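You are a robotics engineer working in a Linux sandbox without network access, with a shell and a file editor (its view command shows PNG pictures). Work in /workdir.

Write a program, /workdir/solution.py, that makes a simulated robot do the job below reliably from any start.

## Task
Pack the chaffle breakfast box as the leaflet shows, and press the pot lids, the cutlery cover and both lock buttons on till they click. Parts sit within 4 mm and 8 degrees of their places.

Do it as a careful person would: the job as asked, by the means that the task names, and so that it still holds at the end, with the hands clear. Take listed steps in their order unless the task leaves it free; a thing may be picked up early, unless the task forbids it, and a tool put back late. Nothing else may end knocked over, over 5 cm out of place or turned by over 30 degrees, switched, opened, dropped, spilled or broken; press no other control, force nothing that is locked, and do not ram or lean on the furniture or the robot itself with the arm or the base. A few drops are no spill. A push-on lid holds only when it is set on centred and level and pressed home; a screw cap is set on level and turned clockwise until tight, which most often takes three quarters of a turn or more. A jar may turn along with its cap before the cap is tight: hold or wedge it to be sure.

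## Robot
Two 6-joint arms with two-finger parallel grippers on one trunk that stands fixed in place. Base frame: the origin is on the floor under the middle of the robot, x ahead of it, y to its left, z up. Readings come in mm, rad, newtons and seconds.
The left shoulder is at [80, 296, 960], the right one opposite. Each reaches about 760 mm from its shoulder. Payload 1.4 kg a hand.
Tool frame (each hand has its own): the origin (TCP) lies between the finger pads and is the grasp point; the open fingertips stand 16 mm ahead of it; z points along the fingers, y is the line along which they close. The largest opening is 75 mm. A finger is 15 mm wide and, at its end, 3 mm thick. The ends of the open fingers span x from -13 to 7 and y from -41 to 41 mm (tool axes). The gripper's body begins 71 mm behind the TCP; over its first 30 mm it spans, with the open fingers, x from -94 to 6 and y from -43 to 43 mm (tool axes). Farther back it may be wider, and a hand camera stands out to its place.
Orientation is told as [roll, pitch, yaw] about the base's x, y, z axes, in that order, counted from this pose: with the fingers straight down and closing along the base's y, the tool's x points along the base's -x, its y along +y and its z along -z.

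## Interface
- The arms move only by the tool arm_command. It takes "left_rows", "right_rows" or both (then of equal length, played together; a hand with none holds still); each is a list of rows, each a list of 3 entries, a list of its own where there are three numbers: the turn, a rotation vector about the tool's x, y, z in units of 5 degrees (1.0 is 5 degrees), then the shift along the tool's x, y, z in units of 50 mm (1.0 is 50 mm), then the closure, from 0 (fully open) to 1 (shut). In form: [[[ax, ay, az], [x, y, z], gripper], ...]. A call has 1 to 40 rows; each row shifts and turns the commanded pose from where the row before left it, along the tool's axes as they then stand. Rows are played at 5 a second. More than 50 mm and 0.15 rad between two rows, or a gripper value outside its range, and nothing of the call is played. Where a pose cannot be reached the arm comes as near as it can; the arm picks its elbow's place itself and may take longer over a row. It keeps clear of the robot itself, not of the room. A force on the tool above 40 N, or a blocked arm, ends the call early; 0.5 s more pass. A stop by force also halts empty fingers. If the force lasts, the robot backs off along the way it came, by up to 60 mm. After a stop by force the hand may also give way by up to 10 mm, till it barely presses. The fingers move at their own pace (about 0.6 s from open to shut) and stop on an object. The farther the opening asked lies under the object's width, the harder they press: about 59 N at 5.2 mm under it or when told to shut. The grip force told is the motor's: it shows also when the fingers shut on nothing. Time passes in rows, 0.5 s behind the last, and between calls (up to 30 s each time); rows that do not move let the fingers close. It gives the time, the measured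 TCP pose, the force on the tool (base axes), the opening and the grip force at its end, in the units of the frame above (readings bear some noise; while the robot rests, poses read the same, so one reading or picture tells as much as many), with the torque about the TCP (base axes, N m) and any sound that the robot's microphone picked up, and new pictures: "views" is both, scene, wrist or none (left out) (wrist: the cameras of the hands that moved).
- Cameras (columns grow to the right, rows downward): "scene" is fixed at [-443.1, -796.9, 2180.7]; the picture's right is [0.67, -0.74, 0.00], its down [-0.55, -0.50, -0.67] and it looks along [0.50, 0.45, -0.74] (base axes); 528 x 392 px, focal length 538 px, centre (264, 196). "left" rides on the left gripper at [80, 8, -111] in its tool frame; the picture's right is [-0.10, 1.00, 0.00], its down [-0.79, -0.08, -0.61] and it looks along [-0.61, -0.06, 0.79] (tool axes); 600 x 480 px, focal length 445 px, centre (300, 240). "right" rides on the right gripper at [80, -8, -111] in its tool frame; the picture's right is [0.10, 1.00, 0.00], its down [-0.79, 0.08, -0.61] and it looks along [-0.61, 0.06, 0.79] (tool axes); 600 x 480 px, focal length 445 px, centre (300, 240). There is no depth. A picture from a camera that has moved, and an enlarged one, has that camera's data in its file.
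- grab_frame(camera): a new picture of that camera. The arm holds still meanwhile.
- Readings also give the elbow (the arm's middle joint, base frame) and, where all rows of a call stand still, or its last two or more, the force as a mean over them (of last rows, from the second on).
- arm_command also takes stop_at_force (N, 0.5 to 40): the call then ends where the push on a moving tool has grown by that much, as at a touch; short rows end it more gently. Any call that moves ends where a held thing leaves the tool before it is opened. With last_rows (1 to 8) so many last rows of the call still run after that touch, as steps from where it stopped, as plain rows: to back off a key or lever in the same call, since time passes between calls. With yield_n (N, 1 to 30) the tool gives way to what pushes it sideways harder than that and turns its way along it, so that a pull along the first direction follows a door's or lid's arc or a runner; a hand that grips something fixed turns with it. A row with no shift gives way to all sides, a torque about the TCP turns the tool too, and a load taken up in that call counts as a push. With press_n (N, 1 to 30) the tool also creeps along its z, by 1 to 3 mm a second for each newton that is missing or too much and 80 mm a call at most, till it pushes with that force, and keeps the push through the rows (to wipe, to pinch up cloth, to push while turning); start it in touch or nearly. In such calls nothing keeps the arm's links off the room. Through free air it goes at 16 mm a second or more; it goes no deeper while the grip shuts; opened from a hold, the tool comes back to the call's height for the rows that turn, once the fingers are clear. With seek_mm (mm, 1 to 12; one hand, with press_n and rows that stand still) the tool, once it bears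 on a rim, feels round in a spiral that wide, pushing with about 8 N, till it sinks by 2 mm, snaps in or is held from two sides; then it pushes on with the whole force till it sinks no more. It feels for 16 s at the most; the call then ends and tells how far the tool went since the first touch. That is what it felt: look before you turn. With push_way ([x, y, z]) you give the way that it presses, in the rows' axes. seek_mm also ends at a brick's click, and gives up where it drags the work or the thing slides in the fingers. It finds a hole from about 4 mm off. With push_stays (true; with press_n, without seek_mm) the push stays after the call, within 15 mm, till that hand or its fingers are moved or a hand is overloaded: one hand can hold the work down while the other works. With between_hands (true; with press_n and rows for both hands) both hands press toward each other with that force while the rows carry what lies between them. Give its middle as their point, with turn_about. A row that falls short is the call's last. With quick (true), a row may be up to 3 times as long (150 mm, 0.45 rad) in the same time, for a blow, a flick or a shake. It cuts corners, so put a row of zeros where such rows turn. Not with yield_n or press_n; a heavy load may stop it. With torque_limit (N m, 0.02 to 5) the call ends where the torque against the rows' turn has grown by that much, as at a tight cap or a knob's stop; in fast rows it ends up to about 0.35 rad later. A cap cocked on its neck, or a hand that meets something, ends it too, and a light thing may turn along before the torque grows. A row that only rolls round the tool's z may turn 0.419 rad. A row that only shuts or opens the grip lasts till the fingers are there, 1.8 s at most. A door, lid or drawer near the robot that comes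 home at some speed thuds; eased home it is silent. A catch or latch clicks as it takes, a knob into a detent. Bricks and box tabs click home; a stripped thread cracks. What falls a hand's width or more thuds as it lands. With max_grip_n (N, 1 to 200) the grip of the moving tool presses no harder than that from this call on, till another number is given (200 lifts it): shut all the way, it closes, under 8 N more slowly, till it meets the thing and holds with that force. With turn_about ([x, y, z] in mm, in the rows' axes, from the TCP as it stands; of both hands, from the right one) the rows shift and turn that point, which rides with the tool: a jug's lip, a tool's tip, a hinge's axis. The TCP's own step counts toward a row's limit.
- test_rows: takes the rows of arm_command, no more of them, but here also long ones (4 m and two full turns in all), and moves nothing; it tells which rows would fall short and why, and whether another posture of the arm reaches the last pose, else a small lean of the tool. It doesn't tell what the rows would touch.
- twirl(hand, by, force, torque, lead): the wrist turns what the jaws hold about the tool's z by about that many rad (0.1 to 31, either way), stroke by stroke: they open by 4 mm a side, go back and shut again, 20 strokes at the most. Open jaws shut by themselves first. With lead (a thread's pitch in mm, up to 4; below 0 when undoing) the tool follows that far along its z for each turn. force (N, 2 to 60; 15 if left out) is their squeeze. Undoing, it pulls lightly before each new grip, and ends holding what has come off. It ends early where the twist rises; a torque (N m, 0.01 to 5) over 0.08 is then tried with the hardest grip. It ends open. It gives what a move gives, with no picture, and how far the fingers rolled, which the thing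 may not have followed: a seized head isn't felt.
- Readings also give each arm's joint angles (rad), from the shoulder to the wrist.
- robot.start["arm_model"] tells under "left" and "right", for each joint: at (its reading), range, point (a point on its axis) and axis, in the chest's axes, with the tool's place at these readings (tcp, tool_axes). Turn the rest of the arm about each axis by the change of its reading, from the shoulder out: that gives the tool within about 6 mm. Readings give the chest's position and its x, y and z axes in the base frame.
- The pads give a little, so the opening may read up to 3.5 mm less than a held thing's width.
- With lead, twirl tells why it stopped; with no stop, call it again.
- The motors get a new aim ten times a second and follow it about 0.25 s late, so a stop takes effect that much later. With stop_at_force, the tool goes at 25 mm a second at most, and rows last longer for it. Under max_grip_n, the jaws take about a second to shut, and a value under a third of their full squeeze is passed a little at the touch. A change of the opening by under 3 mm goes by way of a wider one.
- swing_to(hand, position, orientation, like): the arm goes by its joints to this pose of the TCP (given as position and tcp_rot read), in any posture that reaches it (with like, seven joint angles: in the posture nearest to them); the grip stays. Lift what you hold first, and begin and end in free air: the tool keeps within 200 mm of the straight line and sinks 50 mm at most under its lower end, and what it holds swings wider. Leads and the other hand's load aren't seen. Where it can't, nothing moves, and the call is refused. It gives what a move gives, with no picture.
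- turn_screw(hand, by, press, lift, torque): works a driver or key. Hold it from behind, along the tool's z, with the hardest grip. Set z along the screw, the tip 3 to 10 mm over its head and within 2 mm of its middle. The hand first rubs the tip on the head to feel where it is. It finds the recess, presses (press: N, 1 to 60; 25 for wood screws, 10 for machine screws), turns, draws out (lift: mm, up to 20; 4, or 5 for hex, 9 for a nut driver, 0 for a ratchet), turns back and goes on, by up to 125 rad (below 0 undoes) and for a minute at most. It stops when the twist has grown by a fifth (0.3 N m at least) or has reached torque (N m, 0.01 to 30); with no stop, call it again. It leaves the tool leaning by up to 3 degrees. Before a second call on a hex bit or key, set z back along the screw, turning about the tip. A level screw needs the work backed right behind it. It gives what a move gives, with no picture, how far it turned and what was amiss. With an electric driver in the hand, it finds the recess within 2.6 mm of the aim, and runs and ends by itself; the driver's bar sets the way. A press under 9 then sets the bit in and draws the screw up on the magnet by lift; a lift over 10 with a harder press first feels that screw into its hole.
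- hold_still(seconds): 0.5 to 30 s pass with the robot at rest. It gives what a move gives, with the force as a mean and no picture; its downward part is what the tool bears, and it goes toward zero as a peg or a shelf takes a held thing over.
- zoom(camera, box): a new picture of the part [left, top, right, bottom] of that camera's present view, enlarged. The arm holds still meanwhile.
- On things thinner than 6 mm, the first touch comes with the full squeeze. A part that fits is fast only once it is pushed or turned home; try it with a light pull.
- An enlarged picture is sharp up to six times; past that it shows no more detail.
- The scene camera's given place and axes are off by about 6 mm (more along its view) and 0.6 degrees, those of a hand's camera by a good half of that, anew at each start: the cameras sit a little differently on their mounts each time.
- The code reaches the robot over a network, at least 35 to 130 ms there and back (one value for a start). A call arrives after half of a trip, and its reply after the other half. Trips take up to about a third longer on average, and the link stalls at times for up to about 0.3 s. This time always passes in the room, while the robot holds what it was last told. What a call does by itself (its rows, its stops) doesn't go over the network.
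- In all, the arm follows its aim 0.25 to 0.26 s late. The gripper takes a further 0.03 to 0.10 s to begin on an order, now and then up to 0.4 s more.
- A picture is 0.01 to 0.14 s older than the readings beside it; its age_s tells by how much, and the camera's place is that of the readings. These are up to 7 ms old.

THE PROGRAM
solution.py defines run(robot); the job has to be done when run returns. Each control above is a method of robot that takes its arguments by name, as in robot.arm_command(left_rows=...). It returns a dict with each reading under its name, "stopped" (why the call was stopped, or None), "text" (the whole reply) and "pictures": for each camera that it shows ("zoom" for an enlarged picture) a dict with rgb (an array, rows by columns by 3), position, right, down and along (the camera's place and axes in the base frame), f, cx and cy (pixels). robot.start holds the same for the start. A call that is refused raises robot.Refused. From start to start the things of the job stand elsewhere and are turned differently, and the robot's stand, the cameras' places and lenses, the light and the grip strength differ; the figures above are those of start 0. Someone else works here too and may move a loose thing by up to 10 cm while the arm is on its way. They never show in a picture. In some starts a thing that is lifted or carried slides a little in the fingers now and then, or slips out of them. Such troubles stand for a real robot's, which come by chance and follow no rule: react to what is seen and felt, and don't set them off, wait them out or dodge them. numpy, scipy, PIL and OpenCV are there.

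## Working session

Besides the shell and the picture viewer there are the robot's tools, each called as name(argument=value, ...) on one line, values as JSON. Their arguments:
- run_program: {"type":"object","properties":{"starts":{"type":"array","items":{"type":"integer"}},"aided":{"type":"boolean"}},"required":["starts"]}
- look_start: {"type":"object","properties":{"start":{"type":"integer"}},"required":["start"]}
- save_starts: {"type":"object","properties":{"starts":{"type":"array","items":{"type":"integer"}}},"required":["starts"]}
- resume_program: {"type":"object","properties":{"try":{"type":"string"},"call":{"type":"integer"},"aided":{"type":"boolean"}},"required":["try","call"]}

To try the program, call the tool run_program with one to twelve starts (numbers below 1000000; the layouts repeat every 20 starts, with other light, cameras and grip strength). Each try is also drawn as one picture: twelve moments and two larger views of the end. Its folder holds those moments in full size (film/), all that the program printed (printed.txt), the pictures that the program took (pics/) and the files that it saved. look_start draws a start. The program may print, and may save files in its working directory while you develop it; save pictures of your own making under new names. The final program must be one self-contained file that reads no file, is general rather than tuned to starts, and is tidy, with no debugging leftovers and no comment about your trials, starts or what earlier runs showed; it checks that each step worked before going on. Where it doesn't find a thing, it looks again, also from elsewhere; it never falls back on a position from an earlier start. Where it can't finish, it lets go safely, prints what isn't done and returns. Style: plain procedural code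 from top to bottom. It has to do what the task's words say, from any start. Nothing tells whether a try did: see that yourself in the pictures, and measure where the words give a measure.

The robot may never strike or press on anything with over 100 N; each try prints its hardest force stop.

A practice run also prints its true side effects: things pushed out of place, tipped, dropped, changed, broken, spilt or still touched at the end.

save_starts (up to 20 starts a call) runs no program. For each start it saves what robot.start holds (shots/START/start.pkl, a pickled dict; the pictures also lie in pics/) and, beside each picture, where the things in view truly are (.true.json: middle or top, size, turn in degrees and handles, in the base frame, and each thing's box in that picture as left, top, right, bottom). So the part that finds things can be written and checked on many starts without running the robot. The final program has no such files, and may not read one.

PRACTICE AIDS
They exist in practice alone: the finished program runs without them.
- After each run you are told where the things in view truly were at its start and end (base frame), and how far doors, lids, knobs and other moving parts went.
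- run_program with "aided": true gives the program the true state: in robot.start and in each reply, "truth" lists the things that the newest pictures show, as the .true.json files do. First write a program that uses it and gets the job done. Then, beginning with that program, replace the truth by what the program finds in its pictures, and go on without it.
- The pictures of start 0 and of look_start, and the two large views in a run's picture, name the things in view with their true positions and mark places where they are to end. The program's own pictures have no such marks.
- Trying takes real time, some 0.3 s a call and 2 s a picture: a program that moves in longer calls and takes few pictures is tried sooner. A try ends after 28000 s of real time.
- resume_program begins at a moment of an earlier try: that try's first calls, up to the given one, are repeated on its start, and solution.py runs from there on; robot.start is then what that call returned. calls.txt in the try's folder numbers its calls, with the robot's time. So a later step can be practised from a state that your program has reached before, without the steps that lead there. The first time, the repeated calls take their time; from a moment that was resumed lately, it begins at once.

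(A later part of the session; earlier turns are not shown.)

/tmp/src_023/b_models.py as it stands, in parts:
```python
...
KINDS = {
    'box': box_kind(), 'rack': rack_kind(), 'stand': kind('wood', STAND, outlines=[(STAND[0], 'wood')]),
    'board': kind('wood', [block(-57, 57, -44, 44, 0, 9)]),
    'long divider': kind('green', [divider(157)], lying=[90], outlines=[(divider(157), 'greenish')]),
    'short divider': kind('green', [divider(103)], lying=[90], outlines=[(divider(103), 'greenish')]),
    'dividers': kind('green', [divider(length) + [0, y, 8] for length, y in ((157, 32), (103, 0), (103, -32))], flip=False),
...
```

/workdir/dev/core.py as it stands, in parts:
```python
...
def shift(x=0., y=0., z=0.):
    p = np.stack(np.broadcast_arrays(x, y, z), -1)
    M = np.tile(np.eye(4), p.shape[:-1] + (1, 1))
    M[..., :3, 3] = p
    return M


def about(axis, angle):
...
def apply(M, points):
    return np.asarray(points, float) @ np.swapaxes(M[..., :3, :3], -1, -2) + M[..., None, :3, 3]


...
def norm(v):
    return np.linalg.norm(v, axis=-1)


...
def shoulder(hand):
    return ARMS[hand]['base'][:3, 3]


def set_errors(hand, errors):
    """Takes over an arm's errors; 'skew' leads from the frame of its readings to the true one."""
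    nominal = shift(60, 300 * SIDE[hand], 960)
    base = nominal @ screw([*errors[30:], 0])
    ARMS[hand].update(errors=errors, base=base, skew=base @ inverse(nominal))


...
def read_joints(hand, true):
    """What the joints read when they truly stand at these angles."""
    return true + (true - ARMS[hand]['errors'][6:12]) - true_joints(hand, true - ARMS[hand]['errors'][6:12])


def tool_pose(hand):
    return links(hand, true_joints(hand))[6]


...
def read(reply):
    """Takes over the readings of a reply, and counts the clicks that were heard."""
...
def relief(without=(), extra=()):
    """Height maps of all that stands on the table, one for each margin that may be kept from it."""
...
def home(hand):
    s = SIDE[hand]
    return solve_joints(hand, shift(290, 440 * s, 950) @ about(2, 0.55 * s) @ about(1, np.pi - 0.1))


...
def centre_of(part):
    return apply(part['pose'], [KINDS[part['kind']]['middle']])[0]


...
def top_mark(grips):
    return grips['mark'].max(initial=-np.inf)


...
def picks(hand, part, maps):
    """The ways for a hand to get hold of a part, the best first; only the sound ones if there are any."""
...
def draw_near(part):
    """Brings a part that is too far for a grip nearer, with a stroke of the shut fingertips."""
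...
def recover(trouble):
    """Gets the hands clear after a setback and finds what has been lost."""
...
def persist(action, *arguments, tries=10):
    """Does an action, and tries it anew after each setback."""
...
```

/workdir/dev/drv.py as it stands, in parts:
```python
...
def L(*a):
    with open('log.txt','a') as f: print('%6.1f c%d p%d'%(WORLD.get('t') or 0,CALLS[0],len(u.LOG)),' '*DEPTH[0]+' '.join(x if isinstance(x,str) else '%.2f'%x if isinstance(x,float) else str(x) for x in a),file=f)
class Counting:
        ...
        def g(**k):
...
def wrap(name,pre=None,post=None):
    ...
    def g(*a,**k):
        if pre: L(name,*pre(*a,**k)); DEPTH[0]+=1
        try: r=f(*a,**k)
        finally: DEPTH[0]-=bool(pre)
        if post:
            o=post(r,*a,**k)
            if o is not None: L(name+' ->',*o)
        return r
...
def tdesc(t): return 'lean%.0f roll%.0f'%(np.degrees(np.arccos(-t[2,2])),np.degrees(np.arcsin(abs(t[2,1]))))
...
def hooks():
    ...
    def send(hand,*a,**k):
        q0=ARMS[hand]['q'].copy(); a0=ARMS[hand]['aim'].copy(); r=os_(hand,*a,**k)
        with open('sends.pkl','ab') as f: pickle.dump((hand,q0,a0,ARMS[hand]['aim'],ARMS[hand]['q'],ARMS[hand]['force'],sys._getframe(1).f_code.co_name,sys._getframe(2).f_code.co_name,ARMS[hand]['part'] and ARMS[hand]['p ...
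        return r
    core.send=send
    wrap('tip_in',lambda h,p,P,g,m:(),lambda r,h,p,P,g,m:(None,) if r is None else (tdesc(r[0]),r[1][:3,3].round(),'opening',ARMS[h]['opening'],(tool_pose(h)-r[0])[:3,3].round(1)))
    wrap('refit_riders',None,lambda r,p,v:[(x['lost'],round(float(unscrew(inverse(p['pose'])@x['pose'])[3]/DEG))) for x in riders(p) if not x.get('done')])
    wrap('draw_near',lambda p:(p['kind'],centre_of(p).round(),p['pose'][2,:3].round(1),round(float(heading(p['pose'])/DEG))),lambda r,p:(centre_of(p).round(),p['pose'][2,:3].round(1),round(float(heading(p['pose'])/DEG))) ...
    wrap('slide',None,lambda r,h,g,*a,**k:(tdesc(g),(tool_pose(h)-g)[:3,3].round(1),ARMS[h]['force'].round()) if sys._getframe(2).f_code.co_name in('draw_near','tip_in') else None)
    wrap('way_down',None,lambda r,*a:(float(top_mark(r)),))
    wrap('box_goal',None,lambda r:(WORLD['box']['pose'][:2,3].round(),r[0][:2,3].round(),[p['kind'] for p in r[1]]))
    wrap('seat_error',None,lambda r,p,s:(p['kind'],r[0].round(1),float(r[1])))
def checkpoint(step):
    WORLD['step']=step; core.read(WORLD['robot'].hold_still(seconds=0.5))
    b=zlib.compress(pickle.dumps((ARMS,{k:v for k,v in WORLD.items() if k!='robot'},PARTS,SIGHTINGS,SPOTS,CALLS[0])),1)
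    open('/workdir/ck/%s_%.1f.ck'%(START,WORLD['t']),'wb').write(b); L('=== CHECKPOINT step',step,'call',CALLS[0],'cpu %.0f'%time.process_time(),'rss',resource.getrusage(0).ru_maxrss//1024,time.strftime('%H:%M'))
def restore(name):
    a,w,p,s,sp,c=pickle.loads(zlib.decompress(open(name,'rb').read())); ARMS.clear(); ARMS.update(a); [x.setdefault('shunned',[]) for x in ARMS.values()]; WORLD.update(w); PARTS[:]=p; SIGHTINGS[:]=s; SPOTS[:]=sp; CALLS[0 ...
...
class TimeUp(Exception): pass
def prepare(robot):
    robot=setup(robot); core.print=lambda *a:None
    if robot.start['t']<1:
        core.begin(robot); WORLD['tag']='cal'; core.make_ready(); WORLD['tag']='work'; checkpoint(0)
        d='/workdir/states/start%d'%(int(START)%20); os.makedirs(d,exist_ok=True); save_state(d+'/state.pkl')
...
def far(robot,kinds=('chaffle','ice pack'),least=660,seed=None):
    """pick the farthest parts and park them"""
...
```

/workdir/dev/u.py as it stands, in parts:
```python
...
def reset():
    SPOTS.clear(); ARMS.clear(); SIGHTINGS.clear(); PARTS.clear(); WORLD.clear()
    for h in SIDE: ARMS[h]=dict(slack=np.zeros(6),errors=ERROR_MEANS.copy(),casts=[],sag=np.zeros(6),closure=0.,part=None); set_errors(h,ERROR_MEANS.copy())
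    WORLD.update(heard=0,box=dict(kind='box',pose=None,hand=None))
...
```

```bash
cd /workdir; cat >> dev/drv.py <<'EOF'

def strokes(robot):
    """try strokes on the flat chaffle and the ice pack"""
    try:
        prepare(robot); LIMIT[0]=WORLD['t']+400
        flat=[p for p in PARTS if p['kind']=='chaffle' and p['pose'][2,2]<0.5]; st=[p for p in PARTS if p['kind']=='chaffle' and p['pose'][2,2]>0.5]
        st.sort(key=lambda p:-min(norm((centre_of(p)-shoulder(h))[:2]) for h in SIDE))
        for p in flat[:1]+st[:1]+[p for p in PARTS if p['kind']=='ice pack']:
            for c in (0,2):
                core.CROSSWISE[0]=c; L('##### FAR stroke',c)
                try: core.draw_near(p)
                except TROUBLES as e: L('!!!',str(e)); core.recover(e)
    except TimeUp: print('time up')
    except Exception: L(traceback.format_exc()[-1500:]); print('FAILED')
def far2(robot,steps=(0,1,2)):
    try:
        prepare(robot)
        for k in [k for k in steps if k>=WORLD['step']]:
            L('##### STEP',k,STEPS[k][0]); core.persist(core.do_step,*STEPS[k],tries=5); checkpoint(k+1)
    except Exception: L(traceback.format_exc()[-1500:]); print('FAILED'); return
    far(None)
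EOF
python3 - <<'EOF'
import re
s=open('/workdir/dev/drv.py').read()
s=s.replace("""    try:
        prepare(robot)
        if seed is""","""    try:
        if robot: prepare(robot)
        if seed is""")
s=s.replace("""wrap('slide',None,lambda r,h,g,*a,**k:(tdesc(g),(tool_pose(h)-g)[:3,3].round(1),ARMS[h]['force'].round()) if""","""wrap('slide',None,lambda r,h,g,*a,**k:(tdesc(g),'yaw %.0f'%np.degrees(np.arctan2(g[1,2],g[0,2])),apply(g,[[0,0,16]])[0].round(),(tool_pose(h)-g)[:3,3].round(1),ARMS[h]['force'].round()) if""")
open('/workdir/dev/drv.py','w').write(s)
EOF
cat > solution.py <<'EOF'
import sys; sys.path.insert(0,'/workdir/dev'); import drv
def run(robot):
    s=int(drv.START)%20
    if s in (5,14,0): drv.strokes(robot)
    elif s==19: drv.far(robot)
    else: drv.far2(robot)
EOF
```

```text
(no output)
```

run_program(starts=[46,39,32,45])

```text
start 46: the program ran to its end; ended at 666 s after 414 calls; force stops 0; side effects: none; picture: runs/028_start46/film.png
truly, at the start (base frame, mm): breakfast box middle [578.0, 1.0, 778.0], turned -85.0 degrees; long divider middle [670.0, 250.0, 775.0], turned -84.0 degrees; short divider middle [638.0, 247.0, 775.0], turned -84.0 degrees; short divider middle [607.0, 243.0, 775.0], turned -84.0 degrees; ice pack middle [601.0, 481.0, 766.0], turned -43.0 degrees; chaffle half middle [357.0, 311.0, 763.0], turned 7.0 degrees; chaffle half middle [392.0, 153.0, 763.0], turned 178.0 degrees; chaffle half middle [778.0, 141.0, 763.0], turned 77.0 degrees; chaffle half middle [523.0, 460.0, 763.0], turned 105.0 degrees; sausage link middle [695.0, 397.0, 750.0], turned -13.0 degrees; sausage link middle [529.0, 351.0, 750.0], turned -52.0 degrees; syrup pot middle [423.0, 74.0, 759.0], turned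 50.0 degrees; cream cheese pot middle [352.0, 4.0, 759.0], turned -95.0 degrees; breakfast box lid middle [598.0, -300.0, 748.0], turned -90.0 degrees; travel fork middle [313.0, -379.0, 744.0], turned -85.0 degrees; travel spoon middle [379.0, -323.0, 744.0], turned -99.0 degrees
truly, at the end (base frame, mm): breakfast box middle [435.0, -7.0, 778.0], turned -85.0 degrees; long divider middle [435.0, -8.0, 771.0], turned 5.0 degrees; ice pack middle [601.0, 481.0, 766.0], turned -43.0 degrees; chaffle half middle [357.0, 311.0, 763.0], turned 7.0 degrees; chaffle half middle [392.0, 153.0, 763.0], turned 178.0 degrees; chaffle half middle [777.0, 137.0, 763.0], turned 77.0 degrees; chaffle half middle [523.0, 460.0, 763.0], turned 105.0 degrees; sausage link middle [695.0, 397.0, 750.0], turned -13.0 degrees; sausage link middle [529.0, 351.0, 750.0], turned -52.0 degrees; cream cheese pot middle [402.0, -442.0, 759.0], turned -168.0 degrees; breakfast box lid middle [598.0, -300.0, 748.0], turned -90.0 degrees; travel fork middle [313.0, -379.0, 744.0], turned -85.0 degrees; travel spoon middle [379.0, -323.0, 744.0], turned -99.0 degrees; cutlery cover middle [460.0, -314.0, 746.0], turned -86.0 degrees; lock button middle [482.0, -436.0, 747.0], turned -53.0 degrees; sausage board middle [438.0, 395.0, 744.0], turned -90.0 degrees
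[('chaffle', 737, 'no hand can get hold of the chaffle')]

start 39: the program ran to its end; ended at 411 s after 219 calls; force stops 0; side effects: none; picture: runs/028_start39/film.png
truly, at the start (base frame, mm): breakfast box middle [552.0, -79.0, 778.0], turned -96.0 degrees; long divider middle [755.0, 113.0, 775.0], turned -77.0 degrees; short divider middle [724.0, 106.0, 775.0], turned -77.0 degrees; short divider middle [693.0, 99.0, 775.0], turned -77.0 degrees; ice pack middle [704.0, 275.0, 766.0], turned -130.0 degrees; chaffle half middle [356.0, 198.0, 769.0], turned 42.0 degrees; chaffle half middle [552.0, 195.0, 763.0], turned 108.0 degrees; chaffle half middle [789.0, 364.0, 763.0], turned 115.0 degrees; sausage link middle [364.0, 335.0, 756.0], turned -44.0 degrees; sausage link middle [440.0, 234.0, 759.0], turned 86.0 degrees; syrup pot middle [375.0, -122.0, 759.0], turned 110.0 degrees; cream cheese pot middle [378.0, -15.0, 759.0], turned 81.0 degrees; breakfast box lid middle [590.0, -386.0, 748.0], turned -89.0 degrees; travel fork middle [393.0, -435.0, 744.0], turned -90.0 degrees; travel spoon middle [348.0, -453.0, 744.0], turned -95.0 degrees; pot lid middle [387.0, -281.0, 745.0], turned -140.0 degrees
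truly, at the end (base frame, mm): breakfast box middle [552.0, -79.0, 778.0], turned -96.0 degrees; long divider middle [755.0, 113.0, 775.0], turned -77.0 degrees; short divider middle [724.0, 106.0, 775.0], turned -77.0 degrees; short divider middle [693.0, 99.0, 775.0], turned -77.0 degrees; ice pack middle [704.0, 275.0, 766.0], turned -130.0 degrees; chaffle half middle [438.0, 410.0, 763.0], turned -7.0 degrees; chaffle half middle [552.0, 195.0, 763.0], turned 108.0 degrees; chaffle half middle [828.0, 355.0, 746.0], turned 111.0 degrees; sausage link middle [364.0, 335.0, 756.0], turned -44.0 degrees; sausage link middle [440.0, 234.0, 759.0], turned 86.0 degrees; breakfast box lid middle [590.0, -386.0, 748.0], turned -89.0 degrees; travel fork middle [393.0, -435.0, 744.0], turned -90.0 degrees; travel spoon middle [348.0, -453.0, 744.0], turned -95.0 degrees; pot lid middle [387.0, -281.0, 745.0], turned -140.0 degrees; cutlery cover middle [460.0, -430.0, 746.0], turned -90.0 degrees; sausage board middle [418.0, 277.0, 744.0], turned -93.0 degrees
[('chaffle', 747, 'the fingers did not shut on the chaffle')]

start 32: the program ran to its end; ended at 624 s after 393 calls; force stops 0; side effects: none; picture: runs/028_start32/film.png
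truly, at the start (base frame, mm): breakfast box middle [557.0, 116.0, 778.0], turned -87.0 degrees; long divider middle [662.0, 366.0, 775.0], turned -92.0 degrees; short divider middle [630.0, 367.0, 775.0], turned -92.0 degrees; short divider middle [598.0, 368.0, 775.0], turned -92.0 degrees; ice pack middle [801.0, 348.0, 766.0], turned -72.0 degrees; chaffle half middle [356.0, 458.0, 763.0], turned -109.0 degrees; chaffle half middle [328.0, 347.0, 763.0], turned 100.0 degrees; chaffle half middle [427.0, 187.0, 763.0], turned 82.0 degrees; chaffle half middle [550.0, 588.0, 763.0], turned 60.0 degrees; sausage link middle [430.0, 463.0, 759.0], turned -78.0 degrees; sausage link middle [522.0, 473.0, 750.0], turned -141.0 degrees; syrup pot middle [361.0, 220.0, 759.0], turned 162.0 degrees; cream cheese pot middle [399.0, 49.0, 759.0], turned -102.0 degrees; breakfast box lid middle [597.0, -177.0, 748.0], turned -91.0 degrees; travel fork middle [391.0, -279.0, 744.0], turned -90.0 degrees; travel spoon middle [348.0, -251.0, 744.0], turned -85.0 degrees
truly, at the end (base frame, mm): breakfast box middle [464.0, 164.0, 778.0], turned -87.0 degrees; long divider middle [463.0, 164.0, 771.0], turned 3.0 degrees; short divider middle [509.0, 220.0, 771.0], turned 93.0 degrees; short divider middle [462.0, 109.0, 771.0], turned 93.0 degrees; ice pack middle [435.0, -32.0, 766.0], turned -50.0 degrees; chaffle half middle [356.0, 458.0, 763.0], turned -109.0 degrees; chaffle half middle [328.0, 347.0, 763.0], turned 100.0 degrees; chaffle half middle [332.0, 216.0, 763.0], turned -92.0 degrees; chaffle half middle [550.0, 588.0, 763.0], turned 60.0 degrees; sausage link middle [430.0, 463.0, 759.0], turned -78.0 degrees; sausage link middle [522.0, 473.0, 750.0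], turned -141.0 degrees; syrup pot middle [354.0, 578.0, 759.0], turned -64.0 degrees; cream cheese pot middle [346.0, 32.0, 759.0], turned -97.0 degrees; breakfast box lid middle [597.0, -177.0, 748.0], turned -91.0 degrees; travel fork middle [391.0, -279.0, 744.0], turned -90.0 degrees; travel spoon middle [348.0, -251.0, 744.0], turned -85.0 degrees
[('ice pack', 750, 'ok', 0)]

start 45: the program ran to its end; ended at 290 s after 193 calls; force stops 0; side effects: none; picture: runs/028_start45/film.png
truly, at the start (base frame, mm): breakfast box middle [584.0, -93.0, 778.0], turned -84.0 degrees; long divider middle [708.0, 158.0, 775.0], turned -91.0 degrees; short divider middle [676.0, 158.0, 775.0], turned -91.0 degrees; short divider middle [644.0, 159.0, 775.0], turned -91.0 degrees; ice pack middle [605.0, 344.0, 766.0], turned 87.0 degrees; chaffle half middle [317.0, 174.0, 763.0], turned -92.0 degrees; chaffle half middle [579.0, 122.0, 763.0], turned 121.0 degrees; chaffle half middle [422.0, 209.0, 749.0], turned -29.0 degrees; chaffle half middle [533.0, 355.0, 763.0], turned 128.0 degrees; sausage link middle [690.0, 373.0, 750.0], turned -33.0 degrees; sausage link middle [340.0, 320.0, 750.0], turned 34.0 degrees; syrup pot middle [400.0, -27.0, 759.0], turned 178.0 degrees; cream cheese pot middle [401.0, -86.0, 759.0], turned 97.0 degrees; breakfast box lid middle [595.0, -403.0, 748.0], turned -89.0 degrees; travel fork middle [395.0, -465.0, 744.0], turned -83.0 degrees; travel spoon middle [333.0, -470.0, 744.0], turned 103.0 degrees
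truly, at the end (base frame, mm): breakfast box middle [584.0, -93.0, 778.0], turned -84.0 degrees; long divider middle [708.0, 158.0, 775.0], turned -91.0 degrees; short divider middle [676.0, 158.0, 775.0], turned -91.0 degrees; short divider middle [644.0, 159.0, 775.0], turned -91.0 degrees; ice pack middle [617.0, 299.0, 766.0], turned 88.0 degrees; chaffle half middle [533.0, 355.0, 763.0], turned 128.0 degrees; sausage link middle [690.0, 373.0, 750.0], turned -33.0 degrees; sausage link middle [340.0, 320.0, 750.0], turned 34.0 degrees; syrup pot middle [400.0, -27.0, 759.0], turned 178.0 degrees; cream cheese pot middle [401.0, -86.0, 759.0], turned 97.0 degrees; breakfast box lid middle [595.0, -403.0, 748.0], turned -89.0 degrees; travel fork middle [395.0, -465.0, 744.0], turned -83.0 degrees; travel spoon middle [333.0, -470.0, 744.0], turned 103.0 degrees; pot lid middle [330.0, -50.0, 745.0], turned 12.0 degrees; pot lid middle [368.0, -198.0, 745.0], turned -146.0 degrees; cutlery cover middle [460.0, -430.0, 746.0], turned -90.0 degrees
```

```bash
cd /workdir; for s in 46 39 32 45; do echo "== $s"; sed -n '/FAR/,$p' runs/028_start$s/log.txt | grep -vE "find_again|way_down" | cut -c1-190 | head -70; done
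```

```text
== 46
 449.6 c308 p77 ##### FAR chaffle 736.62
 449.6 c308 p77 draw_near chaffle [774. 145. 763.] [-0. -0.  1.] 77
 461.0 c311 p78  observe chaffle s0.95 d[-0.5 -0.4 -0.4 -0.2 -0.1  0.2] warp [-0.1 -0.1 -0.1 -0.   0.  -0. ] 
 464.7 c314 p78  slide -> lean65 roll62 yaw -9 [795. 202. 761.] [-1.7  1.9 -3.2] [-11.   1.   4.]
 467.9 c315 p78  slide -> lean65 roll62 yaw -9 [763. 176. 761.] [ 0.3  1.2 -2.4] [ 4. -1. -2.]
 468.8 c316 p78  slide -> lean65 roll62 yaw -9 [768. 180. 767.] [ 0.3 -2.4  0.7] [-11.   1.   3.]
 470.7 c317 p78  look_for chaffle
 486.9 c327 p83  look_for -> [773. 144. 763.] [-0. -0.  1.]
 486.9 c327 p83 draw_near -> [773. 144. 763.] [-0. -0.  1.] 77
 486.9 c327 p83 draw_near chaffle [773. 144. 763.] [-0. -0.  1.] 77
 498.9 c330 p84  observe chaffle s0.94 d[-0.5 -0.5  0.1 -0.3  0.1 -0.1] warp [-0.  0. -0. -0. -0.  0.] 
 502.8 c333 p84  slide -> lean65 roll62 yaw 4 [798. 200. 755.] [-0.9 -0.1 -1.7] [-12.   2.   4.]
 504.5 c334 p84  slide -> lean65 roll62 yaw 4 [788. 188. 755.] [-0.6  1.8 -3.1] [-3. -1.  3.]
 505.4 c335 p84  slide -> lean65 roll62 yaw 4 [790. 190. 761.] [-1.7  1.6 -6.6] [-4. -0. -0.]
 506.9 c336 p84  look_for chaffle
 527.6 c346 p89  look_for -> [773. 140. 763.] [-0. -0.  1.]
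 527.6 c346 p89 draw_near -> [773. 140. 763.] [-0. -0.  1.] 77
 527.6 c346 p89 draw_near chaffle [773. 140. 763.] [-0. -0.  1.] 77
 536.1 c349 p90  observe chaffle s0.89 d[-0.  -0.6 -0.2 -0.2 -0.   0. ] warp [-0.  -0.  -0.1 -0.   0.  -0. ] 
 539.6 c352 p90  slide -> lean69 roll65 yaw -1 [802. 198. 758.] [-0.3  1.  -1.4] [ 4. -0. -1.]
 541.5 c353 p90  slide -> lean69 roll65 yaw -1 [791. 187. 758.] [-1.6  2.4 -5.5] [-1.  0.  1.]
 542.3 c354 p90  slide -> lean69 roll65 yaw -1 [793. 188. 764.] [-1.4  0.7 -4.1] [-0.  1. -1.]
 543.9 c355 p90  look_for chaffle
 568.2 c367 p96  look_for -> [773. 141. 763.] [-0.  0.  1.]
 568.2 c367 p96 draw_near -> [773. 141. 763.] [-0.  0.  1.] -103
 568.2 c367 p96 draw_near chaffle [773. 141. 763.] [-0.  0.  1.] -103
 581.1 c371 p97  observe chaffle s0.97 d[-0.4  0.2 -0.5  0.3 -0.3 -0.2] warp [ 0.1 -0.1 -0.1 -0.  -0.   0. ] 
 585.9 c375 p97  slide -> lean65 roll65 yaw -6 [797. 205. 764.] [-3.  -0.  -6.7] [14. -1. -5.]
 588.9 c376 p97  slide -> lean65 roll65 yaw -6 [765. 175. 764.] [-2.   1.4 -9.2] [ 1. -0.  1.]
 589.9 c377 p97  slide -> lean65 roll65 yaw -6 [770. 180. 770.] [-1.6 -1.8 -6.5] [ 0.  1. -2.]
 592.1 c378 p97  look_for chaffle
 611.5 c388 p102  look_for -> [773. 141. 763.] [-0. -0.  1.]
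 611.5 c388 p102 draw_near -> [773. 141. 763.] [-0. -0.  1.] 77
 611.5 c388 p102 recover !!! no hand can get hold of the chaffle [0.0, 30.0]
 611.5 c388 p102  look_for chaffle
 634.6 c398 p107  look_for -> [773. 140. 763.] [ 0.   -0.01  1.  ]
 634.6 c398 p107 recover !!! no hand can get hold of the chaffle [0.0, 30.0]
 634.6 c398 p107  look_for chaffle
 657.2 c410 p113  look_for -> [773. 141. 763.] [0. 0. 1.]
 657.2 c410 p113 GIVING UP no hand can get hold of the chaffle
== 39
 140.8 c75 p34 ##### FAR chaffle 746.79
 140.8 c75 p34 draw_near chaffle [803. 369. 763.] [ 0. -0.  1.] 116
 151.4 c78 p35  observe chaffle s1.00 d[-1.2  0.1 -1.4 -0.2  0.7 -1. ] warp [-0.  -0.4 -0.2 -0.  -0.   0. ] 
 156.3 c82 p35  settle -> [-1.  -1.3 -2. ]
 157.1 c83 p35  slide -> lean59 roll59 yaw 24 [796. 425. 756.] [-1.   2.7 -1.8] [ 3.  1. -0.]
 161.0 c84 p35  slide -> lean59 roll59 yaw 24 [771. 352. 756.] [-1.1 -0.1 -6.7] [ 0.  0. -1.]
 162.0 c85 p35  slide -> lean59 roll59 yaw 24 [775. 364. 762.] [ 0.2 -3.2 -3.5] [10.  1. -5.]
 163.6 c86 p35  look_for chaffle
 183.1 c96 p40  look_for -> [809. 347. 763.] [-0. -0.  1.]
 183.1 c96 p40 draw_near -> [809. 347. 763.] [-0. -0.  1.] 120
 183.1 c96 p40 draw_near chaffle [809. 347. 763.] [-0. -0.  1.] 120
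 194.3 c99 p41  observe chaffle s0.96 d[ 0.1 -1.1 -0.8 -0.2  0.4 -0.7] warp [ 0.1 -0.1 -0.2 -0.  -0.   0. ] 
 199.3 c103 p41  settle -> [-0.3 -0.2  2.3]
 200.4 c104 p41  slide -> lean57 roll57 yaw 13 [801. 407. 755.] [-3.6 -1.2 -5.6] [4. 0. 0.]
 201.6 c105 p41  slide -> lean57 roll57 yaw 13 [801. 407. 755.] [ -4.2  -1.  -10.8] [ 9.  2. -4.]
 202.9 c106 p41  slide -> lean57 roll57 yaw 13 [801. 407. 761.] [-2.8  1.1 -6.3] [10.  2. -3.]
 204.4 c107 p41  look_for chaffle
 227.5 c117 p46  look_for -> [809. 347. 763.] [-0.  0.  1.]
 227.5 c117 p46 draw_near -> [809. 347. 763.] [-0.  0.  1.] -60
 227.5 c117 p46 draw_near chaffle [809. 347. 763.] [-0.  0.  1.] -60
 239.8 c120 p47  observe chaffle s0.98 d[-0.4 -0.3 -1.   0.  -0.3 -0.6] warp [ 0.1 -0.3 -0.1  0.  -0.   0. ] 
 245.1 c124 p47  settle -> [-1.   0.5 -3.2]
 246.3 c125 p47  slide -> lean57 roll56 yaw 14 [794. 405. 760.] [-2.3  3.2 -5.5] [ 3.  1. -2.]
 251.0 c126 p47  slide -> lean57 roll56 yaw 14 [752. 333. 760.] [-0.4  2.5 -4.9] [ 4. -0. -0.]
 252.1 c127 p47  slide -> lean57 roll56 yaw 14 [759. 344. 766.] [ 3.6 -1.   3. ] [-6. -0.  2.]
 253.8 c128 p47  look_for chaffle
 272.9 c138 p52  look_for -> [809. 347. 763.] [-0.  0.  1.]
 272.9 c138 p52 draw_near -> [809. 347. 763.] [-0.  0.  1.] -60
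 272.9 c138 p52 draw_near chaffle [809. 347. 763.] [-0.  0.  1.] -60
 283.1 c141 p53  observe chaffle s0.98 d[-0.9  1.4 -1.4  0.2 -0.2 -0.6] warp [ 0.1 -0.4 -0.2 -0.   0.  -0. ] 
 288.1 c145 p53  settle -> [-1.1  0.5 -2.2]
 289.0 c146 p53  slide -> lean73 roll68 yaw 6 [796. 397. 769.] [-1.1  2.5 -1.8] [ 6.  1. -3.]
 293.0 c147 p53  slide -> lean73 roll68 yaw 6 [749. 336. 769.] [ 0.9  1.4 -1.2] [ 7.  1. -5.]
 294.1 c148 p53  slide -> lean73 roll68 yaw 6 [757. 345. 775.] [ 2.  -0.7  2. ] [ 2. -0. -0.]
 295.6 c149 p53  look_for chaffle
 305.8 c157 p57  look_for -> [808. 347. 763.] [-0. -0.  1.]
 305.8 c157 p57 draw_near -> [808. 347. 763.] [-0. -0.  1.] 120
 305.8 c157 p57 grab left chaffle [808. 347. 763.] mark -1.66 which 0 span 30 UNSOUND lean56 roll48 at [16.  0. 33.] slant [-48.  -0.  12.]
 313.0 c160 p58  observe chaffle s0.98 d[-0.6 -1.3 -1.  -0.8  0.3 -0.4] warp [ 0.1 -0.2 -0.2 -0.1 -0.  -0. ] 
 323.9 c170 p58  lower -> [34.3 22.8 11.4  0. ] left 7.77 F [ 6.  0. -1.] xy [ 2.7 -0.2]
 338.8 c177 p61 recover !!! the fingers met something beside the chaffle [52.0, 75.1]
 338.8 c177 p61 grab left chaffle [809. 347. 762.] mark -4.50 which 0 span 29 UNSOUND lean57 roll51 at [13.  0. 35.] slant [-50.  -0.  10.]
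 350.9 c181 p62  observe chaffle s0.99 d[ 0.4 -1.3 -0.3 -0.  -0.1  0.2] warp [ 0.1 -0.  -0.1 -0.   0.  -0. ] 
 355.6 c185 p62  settle -> [-1.9 -0.  -3.2]
 360.9 c190 p62  lower -> [33.6 22.4 11.2  0. ] left 6.92 F [-0.  0.  2.] xy [2.8 0.5]
 374.9 c197 p65 recover !!! the fingers met something beside the chaffle [52.3, 75.1]
 374.9 c197 p65 grab left chaffle [810. 348. 762.] mark -5.90 which 0 span 33 UNSOUND lean59 roll58 at [12.  0. 35.] slant [-58.  -0. -14.]
 382.0 c200 p66  observe chaffle s1.00 d[-1.2  1.3  0.5  0.4  0.5 -0.6] warp [-0.1  0.1  0.1  0.  -0.   0. ] 
 389.1 c206 p66  lower -> [33.6 22.4 11.2  0. ] left 0.43 F [ 3.  1. -0.] xy [-1.3  0.6]
 391.8 c209 p66  tip_in
 395.2 c211 p66   slide -> lean53 roll52 yaw 18 [794. 355. 752.] [12.2  0.6 27.8] [ 9. -1.  1.]
 397.5 c212 p66   slide -> lean53 roll52 yaw 18 [794. 355. 752.] [-0.4  0.  -2.4] [-5. -1.  2.]
 397.5 c212 p66  tip_in -> lean53 roll52 [ 8.  0. 29.] opening 18.70 [-0.4  0.  -2.4]
 400.4 c214 p66 GIVING UP the fingers did not shut on the chaffle
== 32
 504.3 c323 p91 ##### FAR ice pack 749.56
 504.3 c323 p91 draw_near ice pack [814. 350. 766.] [0. 0. 1.] -71
 517.0 c327 p92  observe ice pack s0.91 d[-0.8  2.6 -0.1  0.  -0.1 -0.6] warp [-0.  -0.3 -0.3 -0.   0.   0. ] 
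 521.5 c331 p92  settle -> [ 1.  -1.2  2. ]
 522.4 c332 p92  slide -> lean69 roll62 yaw 25 [817. 417. 758.] [-0.8  2.5 -2.4] [ 4.  1. -2.]
 526.4 c333 p92  slide -> lean69 roll62 yaw 25 [792. 336. 758.] [-0.1  2.8 -3.6] [-3.  0.  2.]
 527.4 c334 p92  slide -> lean69 roll62 yaw 25 [796. 349. 764.] [ 0.6 -3.5  0.1] [ 8.  1. -5.]
 529.0 c335 p92  look_for ice pack
 542.5 c343 p96  look_for -> [826. 299. 766.] [ 0.   -0.01  1.  ]
 542.5 c343 p96 draw_near -> [826. 299. 766.] [ 0. -0.  1.] 129
 542.5 c343 p96 draw_near ice pack [826. 299. 766.] [ 0. -0.  1.] 129
 550.9 c346 p97  observe ice pack s0.88 d[-0.2  1.2 -0.   0.  -0.  -0.2] warp [ 0.1  0.1  0.  -0.   0.   0. ] 
 554.8 c350 p97  settle -> [-1.4  1.  -3.1]
 556.3 c351 p97  slide -> lean74 roll74 yaw -24 [818. 301. 775.] [ 5.7 -1.2 19.7] [ 8.  0. -1.]
 559.7 c352 p97  slide -> lean74 roll74 yaw -24 [772. 348. 775.] [ 6.4 -5.6 19.6] [ 6.  1. -2.]
 560.6 c353 p97  slide -> lean74 roll74 yaw -24 [772. 348. 799.] [-0.6 -1.9 -2.6] [ 6.  1. -3.]
 562.1 c354 p97  look_for ice pack
 580.0 c364 p102  look_for -> [803. 319. 766.] [ 0.   -0.01  1.  ]
 580.0 c364 p102 draw_near -> [803. 319. 766.] [ 0. -0.  1.] 131
 580.0 c364 p102 grab left ice pack [803. 319. 766.] mark 1.81 which 0 span 36 UNSOUND lean63 roll31 at [40.  0. 42.] slant [-30.   0.  10.]
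 589.1 c367 p103  observe ice pack s1.00 d[ 0.4 -0.1  0.   0.  -0.  -0.1] warp [ 0.  -0.1  0.1 -0.  -0.   0. ] 
 596.0 c374 p103  lower -> [26.3 13.2  0. ] left 1.27 F [ 8.  1. -1.] xy [0.3 0.1]
 598.4 c377 p103  tip_in
 602.0 c379 p103   slide -> lean58 roll33 yaw -23 [785. 318. 771.] [ 6.1  1.4 13.1] [10.  0. -2.]
 603.7 c380 p103   slide -> lean58 roll33 yaw -23 [785. 318. 771.] [3.5 1.2 8.1] [ 2.  1. -0.]
 603.7 c380 p103  tip_in -> lean58 roll33 [23.  0. 39.] opening 29.80 [3.5 1.2 8.1]
 604.8 c381 p103 grab -> opening 23.80
 608.3 c385 p104 set_down left ice pack [445. -25. 740.] drop 0.00 lean51 roll0
 618.6 c388 p105  observe ice pack s0.61 d[-7.3 -0.3 -1.  -0.   2.2  0.2] warp [-0.  0.  0. -0. -0.  0.] 
 621.1 c390 p105  lower -> [-3.5] left 1.03 F [-2.  1.  1.] xy [ 3.  -3.6]
== 45
 133.3 c75 p34 ##### FAR stroke 0
 133.3 c75 p34 draw_near chaffle [405. 207. 749.] [-0.   1.  -0.1] 151
 139.3 c78 p35  observe chaffle s1.00 d[-1.4  0.7  0.4 -0.  -0.5 -0.1] warp [ 0.  -0.2  0.2  0.   0.  -0. ] 
 144.6 c83 p35  slide -> lean18 roll16 yaw -36 [400. 193. 743.] [ 2.3 -0.3 11.5] [-4. -0. 16.]
 147.6 c84 p35  slide -> lean18 roll16 yaw -36 [337. 210. 743.] [20.9 -9.  11.8] [ 3. -0.  0.]
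 148.8 c85 p35  slide -> lean18 roll16 yaw -36 [337. 210. 767.] [ 0.8 -1.5  1.4] [-2.  2. -2.]
 150.3 c86 p35  look_for chaffle
 160.0 c96 p40  look_for -> [385. 214. 749.] [-0.06  1.    0.  ]
 160.0 c96 p40 draw_near -> [385. 214. 749.] [-0.1  1.   0. ] 152
 160.0 c96 p40 ##### FAR stroke 2
 160.0 c96 p40 draw_near chaffle [385. 214. 749.] [-0.1  1.   0. ] 152
 164.6 c99 p41  observe chaffle s0.90 d[ 0.5 -1.   1.   0.5  0.6 -0.4] warp [-0.1 -0.3 -0.2 -0.   0.   0. ] 
 169.3 c104 p41  slide -> lean50 roll38 yaw -49 [418. 227. 750.] [-0.5 -0.9 -0.7] [ 1. -1. -2.]
 172.7 c105 p41  slide -> lean50 roll38 yaw -49 [339. 230. 750.] [-0.6 -0.5  0.7] [ 1. -0. -0.]
 173.7 c106 p41  slide -> lean50 roll38 yaw -49 [352. 230. 756.] [1.5 1.1 2.3] [ 3.  2. -5.]
 175.2 c107 p41  look_for chaffle
 185.6 c117 p46  look_for -> [358. 202. 746.] [0. 1. 0.]
 185.6 c117 p46 draw_near -> [358. 202. 746.] [0. 1. 0.] 177
 185.6 c117 p46 ##### FAR stroke 0
 185.6 c117 p46 draw_near chaffle [562. 119. 763.] [ 0. -0.  1.] 121
 192.7 c120 p47  observe chaffle s0.97 d[ 0.1 -1.7 -0.3 -0.1  0.  -0.2] warp [-0.1 -0.  -0.1  0.  -0.  -0. ] 
 196.4 c123 p47  slide -> lean27 roll26 yaw 11 [559. 123. 768.] [ 7.8  0.  16.3] [0. 1. 4.]
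 199.6 c124 p47  slide -> lean27 roll26 yaw 11 [521. 178. 768.] [-1.2 -2.8  0.3] [ 2. -2. -1.]
 200.7 c125 p47  slide -> lean27 roll26 yaw 11 [521. 178. 792.] [-0.6 -0.2  1.2] [ 2. -1. -1.]
 202.1 c126 p47  look_for chaffle
 212.2 c136 p52  look_for -> [561. 126. 763.] [ 0.   -0.01  1.  ]
 212.2 c136 p52 draw_near -> [561. 126. 763.] [ 0. -0.  1.] 120
 212.2 c136 p52 ##### FAR stroke 2
 212.2 c136 p52 draw_near chaffle [561. 126. 763.] [ 0. -0.  1.] 120
 217.0 c139 p53  observe chaffle s0.98 d[-0.1  0.5 -1.1 -0.2  0.  -0.9] warp [-0.1 -0.2 -0.2  0.   0.  -0. ] 
 220.4 c142 p53  slide -> lean36 roll32 yaw -13 [557. 169. 746.] [-0.9  2.7 -1. ] [-4.  1.  1.]
 223.8 c143 p53  slide -> lean36 roll32 yaw -13 [509. 111. 746.] [ 0.   0.8 -0.3] [ 1. -0. -1.]
 224.9 c144 p53  slide -> lean36 roll32 yaw -13 [516. 120. 752.] [ 0.6 -2.1  1.5] [ 2. -3. -4.]
 226.6 c145 p53  look_for chaffle
 236.6 c155 p58  look_for -> [556.  96. 763.] [-0.    0.01  1.  ]
 236.6 c155 p58 draw_near -> [556.  96. 763.] [-0.  0.  1.] -34
 236.6 c155 p58 ##### FAR stroke 0
 236.6 c155 p58 draw_near ice pack [590. 343. 766.] [0. 0. 1.] 87
 244.4 c158 p59  observe ice pack s0.93 d[-1.  -0.4 -0.5 -0.1  0.1 -0.6] warp [-0.4 -0.2 -1.1 -0.1  0.   0. ] 
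 249.0 c162 p59  slide -> lean24 roll16 yaw -2 [590. 337. 775.] [ 8.9  3.3 17. ] [0. 1. 5.]
 252.2 c163 p59  slide -> lean24 roll16 yaw -2 [582. 272. 775.] [16.3  5.7 17.3] [-0.  1.  4.]
 253.4 c164 p59  slide -> lean24 roll16 yaw -2 [582. 272. 799.] [0.4 1.  0.2] [-3. -0. -1.]
 254.9 c165 p59  look_for ice pack
 262.7 c173 p63  look_for -> [600. 290. 766.] [ 0.   -0.01  1.  ]
 262.7 c173 p63 draw_near -> [600. 290. 766.] [ 0. -0.  1.] 88
 262.7 c173 p63 ##### FAR stroke 2
 262.7 c173 p63 draw_near ice pack [600. 290. 766.] [ 0. -0.  1.] 88
 267.0 c176 p64  observe ice pack s1.00 d[ 0.6 -0.4 -0.4 -0.   0.  -0.6] warp [-0.5  0.1 -0.8 -0.1 -0.   0. ] 
 271.7 c180 p64  slide -> lean42 roll1 yaw -29 [591. 224. 748.] [-1.4 -0.1 -0.8] [ 2. -1. -1.]
 275.5 c181 p64  slide -> lean42 roll1 yaw -29 [569. 307. 748.] [-2.1 -0.7 -1.6] [ 4.  0. -3.]
 276.5 c182 p64  slide -> lean42 roll1 yaw -29 [572. 294. 754.] [-2.4  3.  -1. ] [-0.  1. -1.]
 278.0 c183 p64  look_for ice pack
 289.4 c193 p69  look_for -> [602. 297. 766.] [0.   0.01 1.  ]
 289.4 c193 p69 draw_near -> [602. 297. 766.] [0. 0. 1.] -92
```

```bash
cd /workdir; cat > /tmp/k9.py <<'EOF'
import sys; sys.path.insert(0,'/workdir/dev')
from dry import *
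import glob,drv
reset(); drv.restore(sorted(glob.glob('/workdir/ck/46_*.ck'))[0]); W['t']=0
for h,a in ARMS.items(): set_errors(h,a['errors']); a.update(q=read_joints(h,home(h)),sag=np.zeros(6),opening=75.); a['aim']=a['q'].copy()
WORLD['fixtures'][:]=TABLE
name,flat=sys.argv[1],int(sys.argv[2])
p=dict(kind=name,hand=None); PARTS[:]=[p]; sz=KINDS[name]['size']
for d in eval(sys.argv[3]):
    row=[]
    for off in (0,20,40,55,70,90):
        P=about(2,off*DEG)@(shift(0,sz[2]/2,sz[1]/2)@about(0,np.pi/2) if flat else np.eye(4))
        p['pose']=shift(*(shoulder('left')[:2]+[d,0]),TABLE)@P
        g=picks('left',p,relief()); row.append('%5.1f%s'%(top_mark(g),'*' if g['sound'][:1].any() else ' '))
    print(d,*row,flush=True)
EOF
(python3 /tmp/k9.py chaffle 1 "(520,560,600,640,670,700)" > /tmp/o1.txt; python3 /tmp/k9.py "ice pack" 1 "(560,640,700)" > /tmp/o3.txt) & python3 /tmp/k9.py chaffle 0 "(640,680,710,735,755)" > /tmp/o2.txt; wait; cat /tmp/o1.txt; echo; cat /tmp/o3.txt; echo; cat /tmp/o2.txt; sed -n 76,84p src/b_models.py
```

```text
520   6.8*   6.6*   6.5*   6.5*   6.5*   6.1*
560   6.6*   6.5*  -inf    6.0*   6.0*  -inf 
600   6.2*   6.0*   5.8*  -inf   -inf   -inf 
640   6.0*   5.8*  -inf   -inf   -inf   -inf 
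670   5.4*  -inf   -inf   -inf   -inf   -inf 
700  -inf   -inf   -inf   -inf   -inf   -inf 

560   6.5*   6.4*   6.3*   5.7*   5.8*   3.1*
640   6.1*   6.0*   5.7*  -inf    2.1   -inf 
700   5.1*   4.7*   2.2   -inf   -inf   -inf 

640   7.8*   7.6*   7.3*   6.5*   5.6    4.5 
680   7.5*   7.3*   6.5*   5.5    4.4    3.2 
710   7.0*   6.4*   4.6    3.6    2.9    2.0 
735   5.3*   4.0*   1.9    1.0    0.3   -0.7 
755   0.2   -0.0   -0.6   -1.8   -3.2   -5.0 
def chaffle_kind():
    a = np.linspace(0, np.pi, 17)
    body = np.vstack([np.c_[r * np.cos(a), np.full(17, y), r * np.sin(a)] for r, y in ((44.1, -6.4), (46.4, -2.8), (46.4, 2.8), (44.1, 6.4))])
    return kind('golden', [body], lying=[90], outlines=[(body, 'warm')])


def sausage_kind():
    profile = [(r, s * x) for s in (1, -1) for r, x in ((9.9, 37.5), (7.5, 44), (2.9, 46.3))]
    return kind('brown', [turned(profile, 16)[:, ::-1] + [0, 0, 9.7]], spin=0)
```

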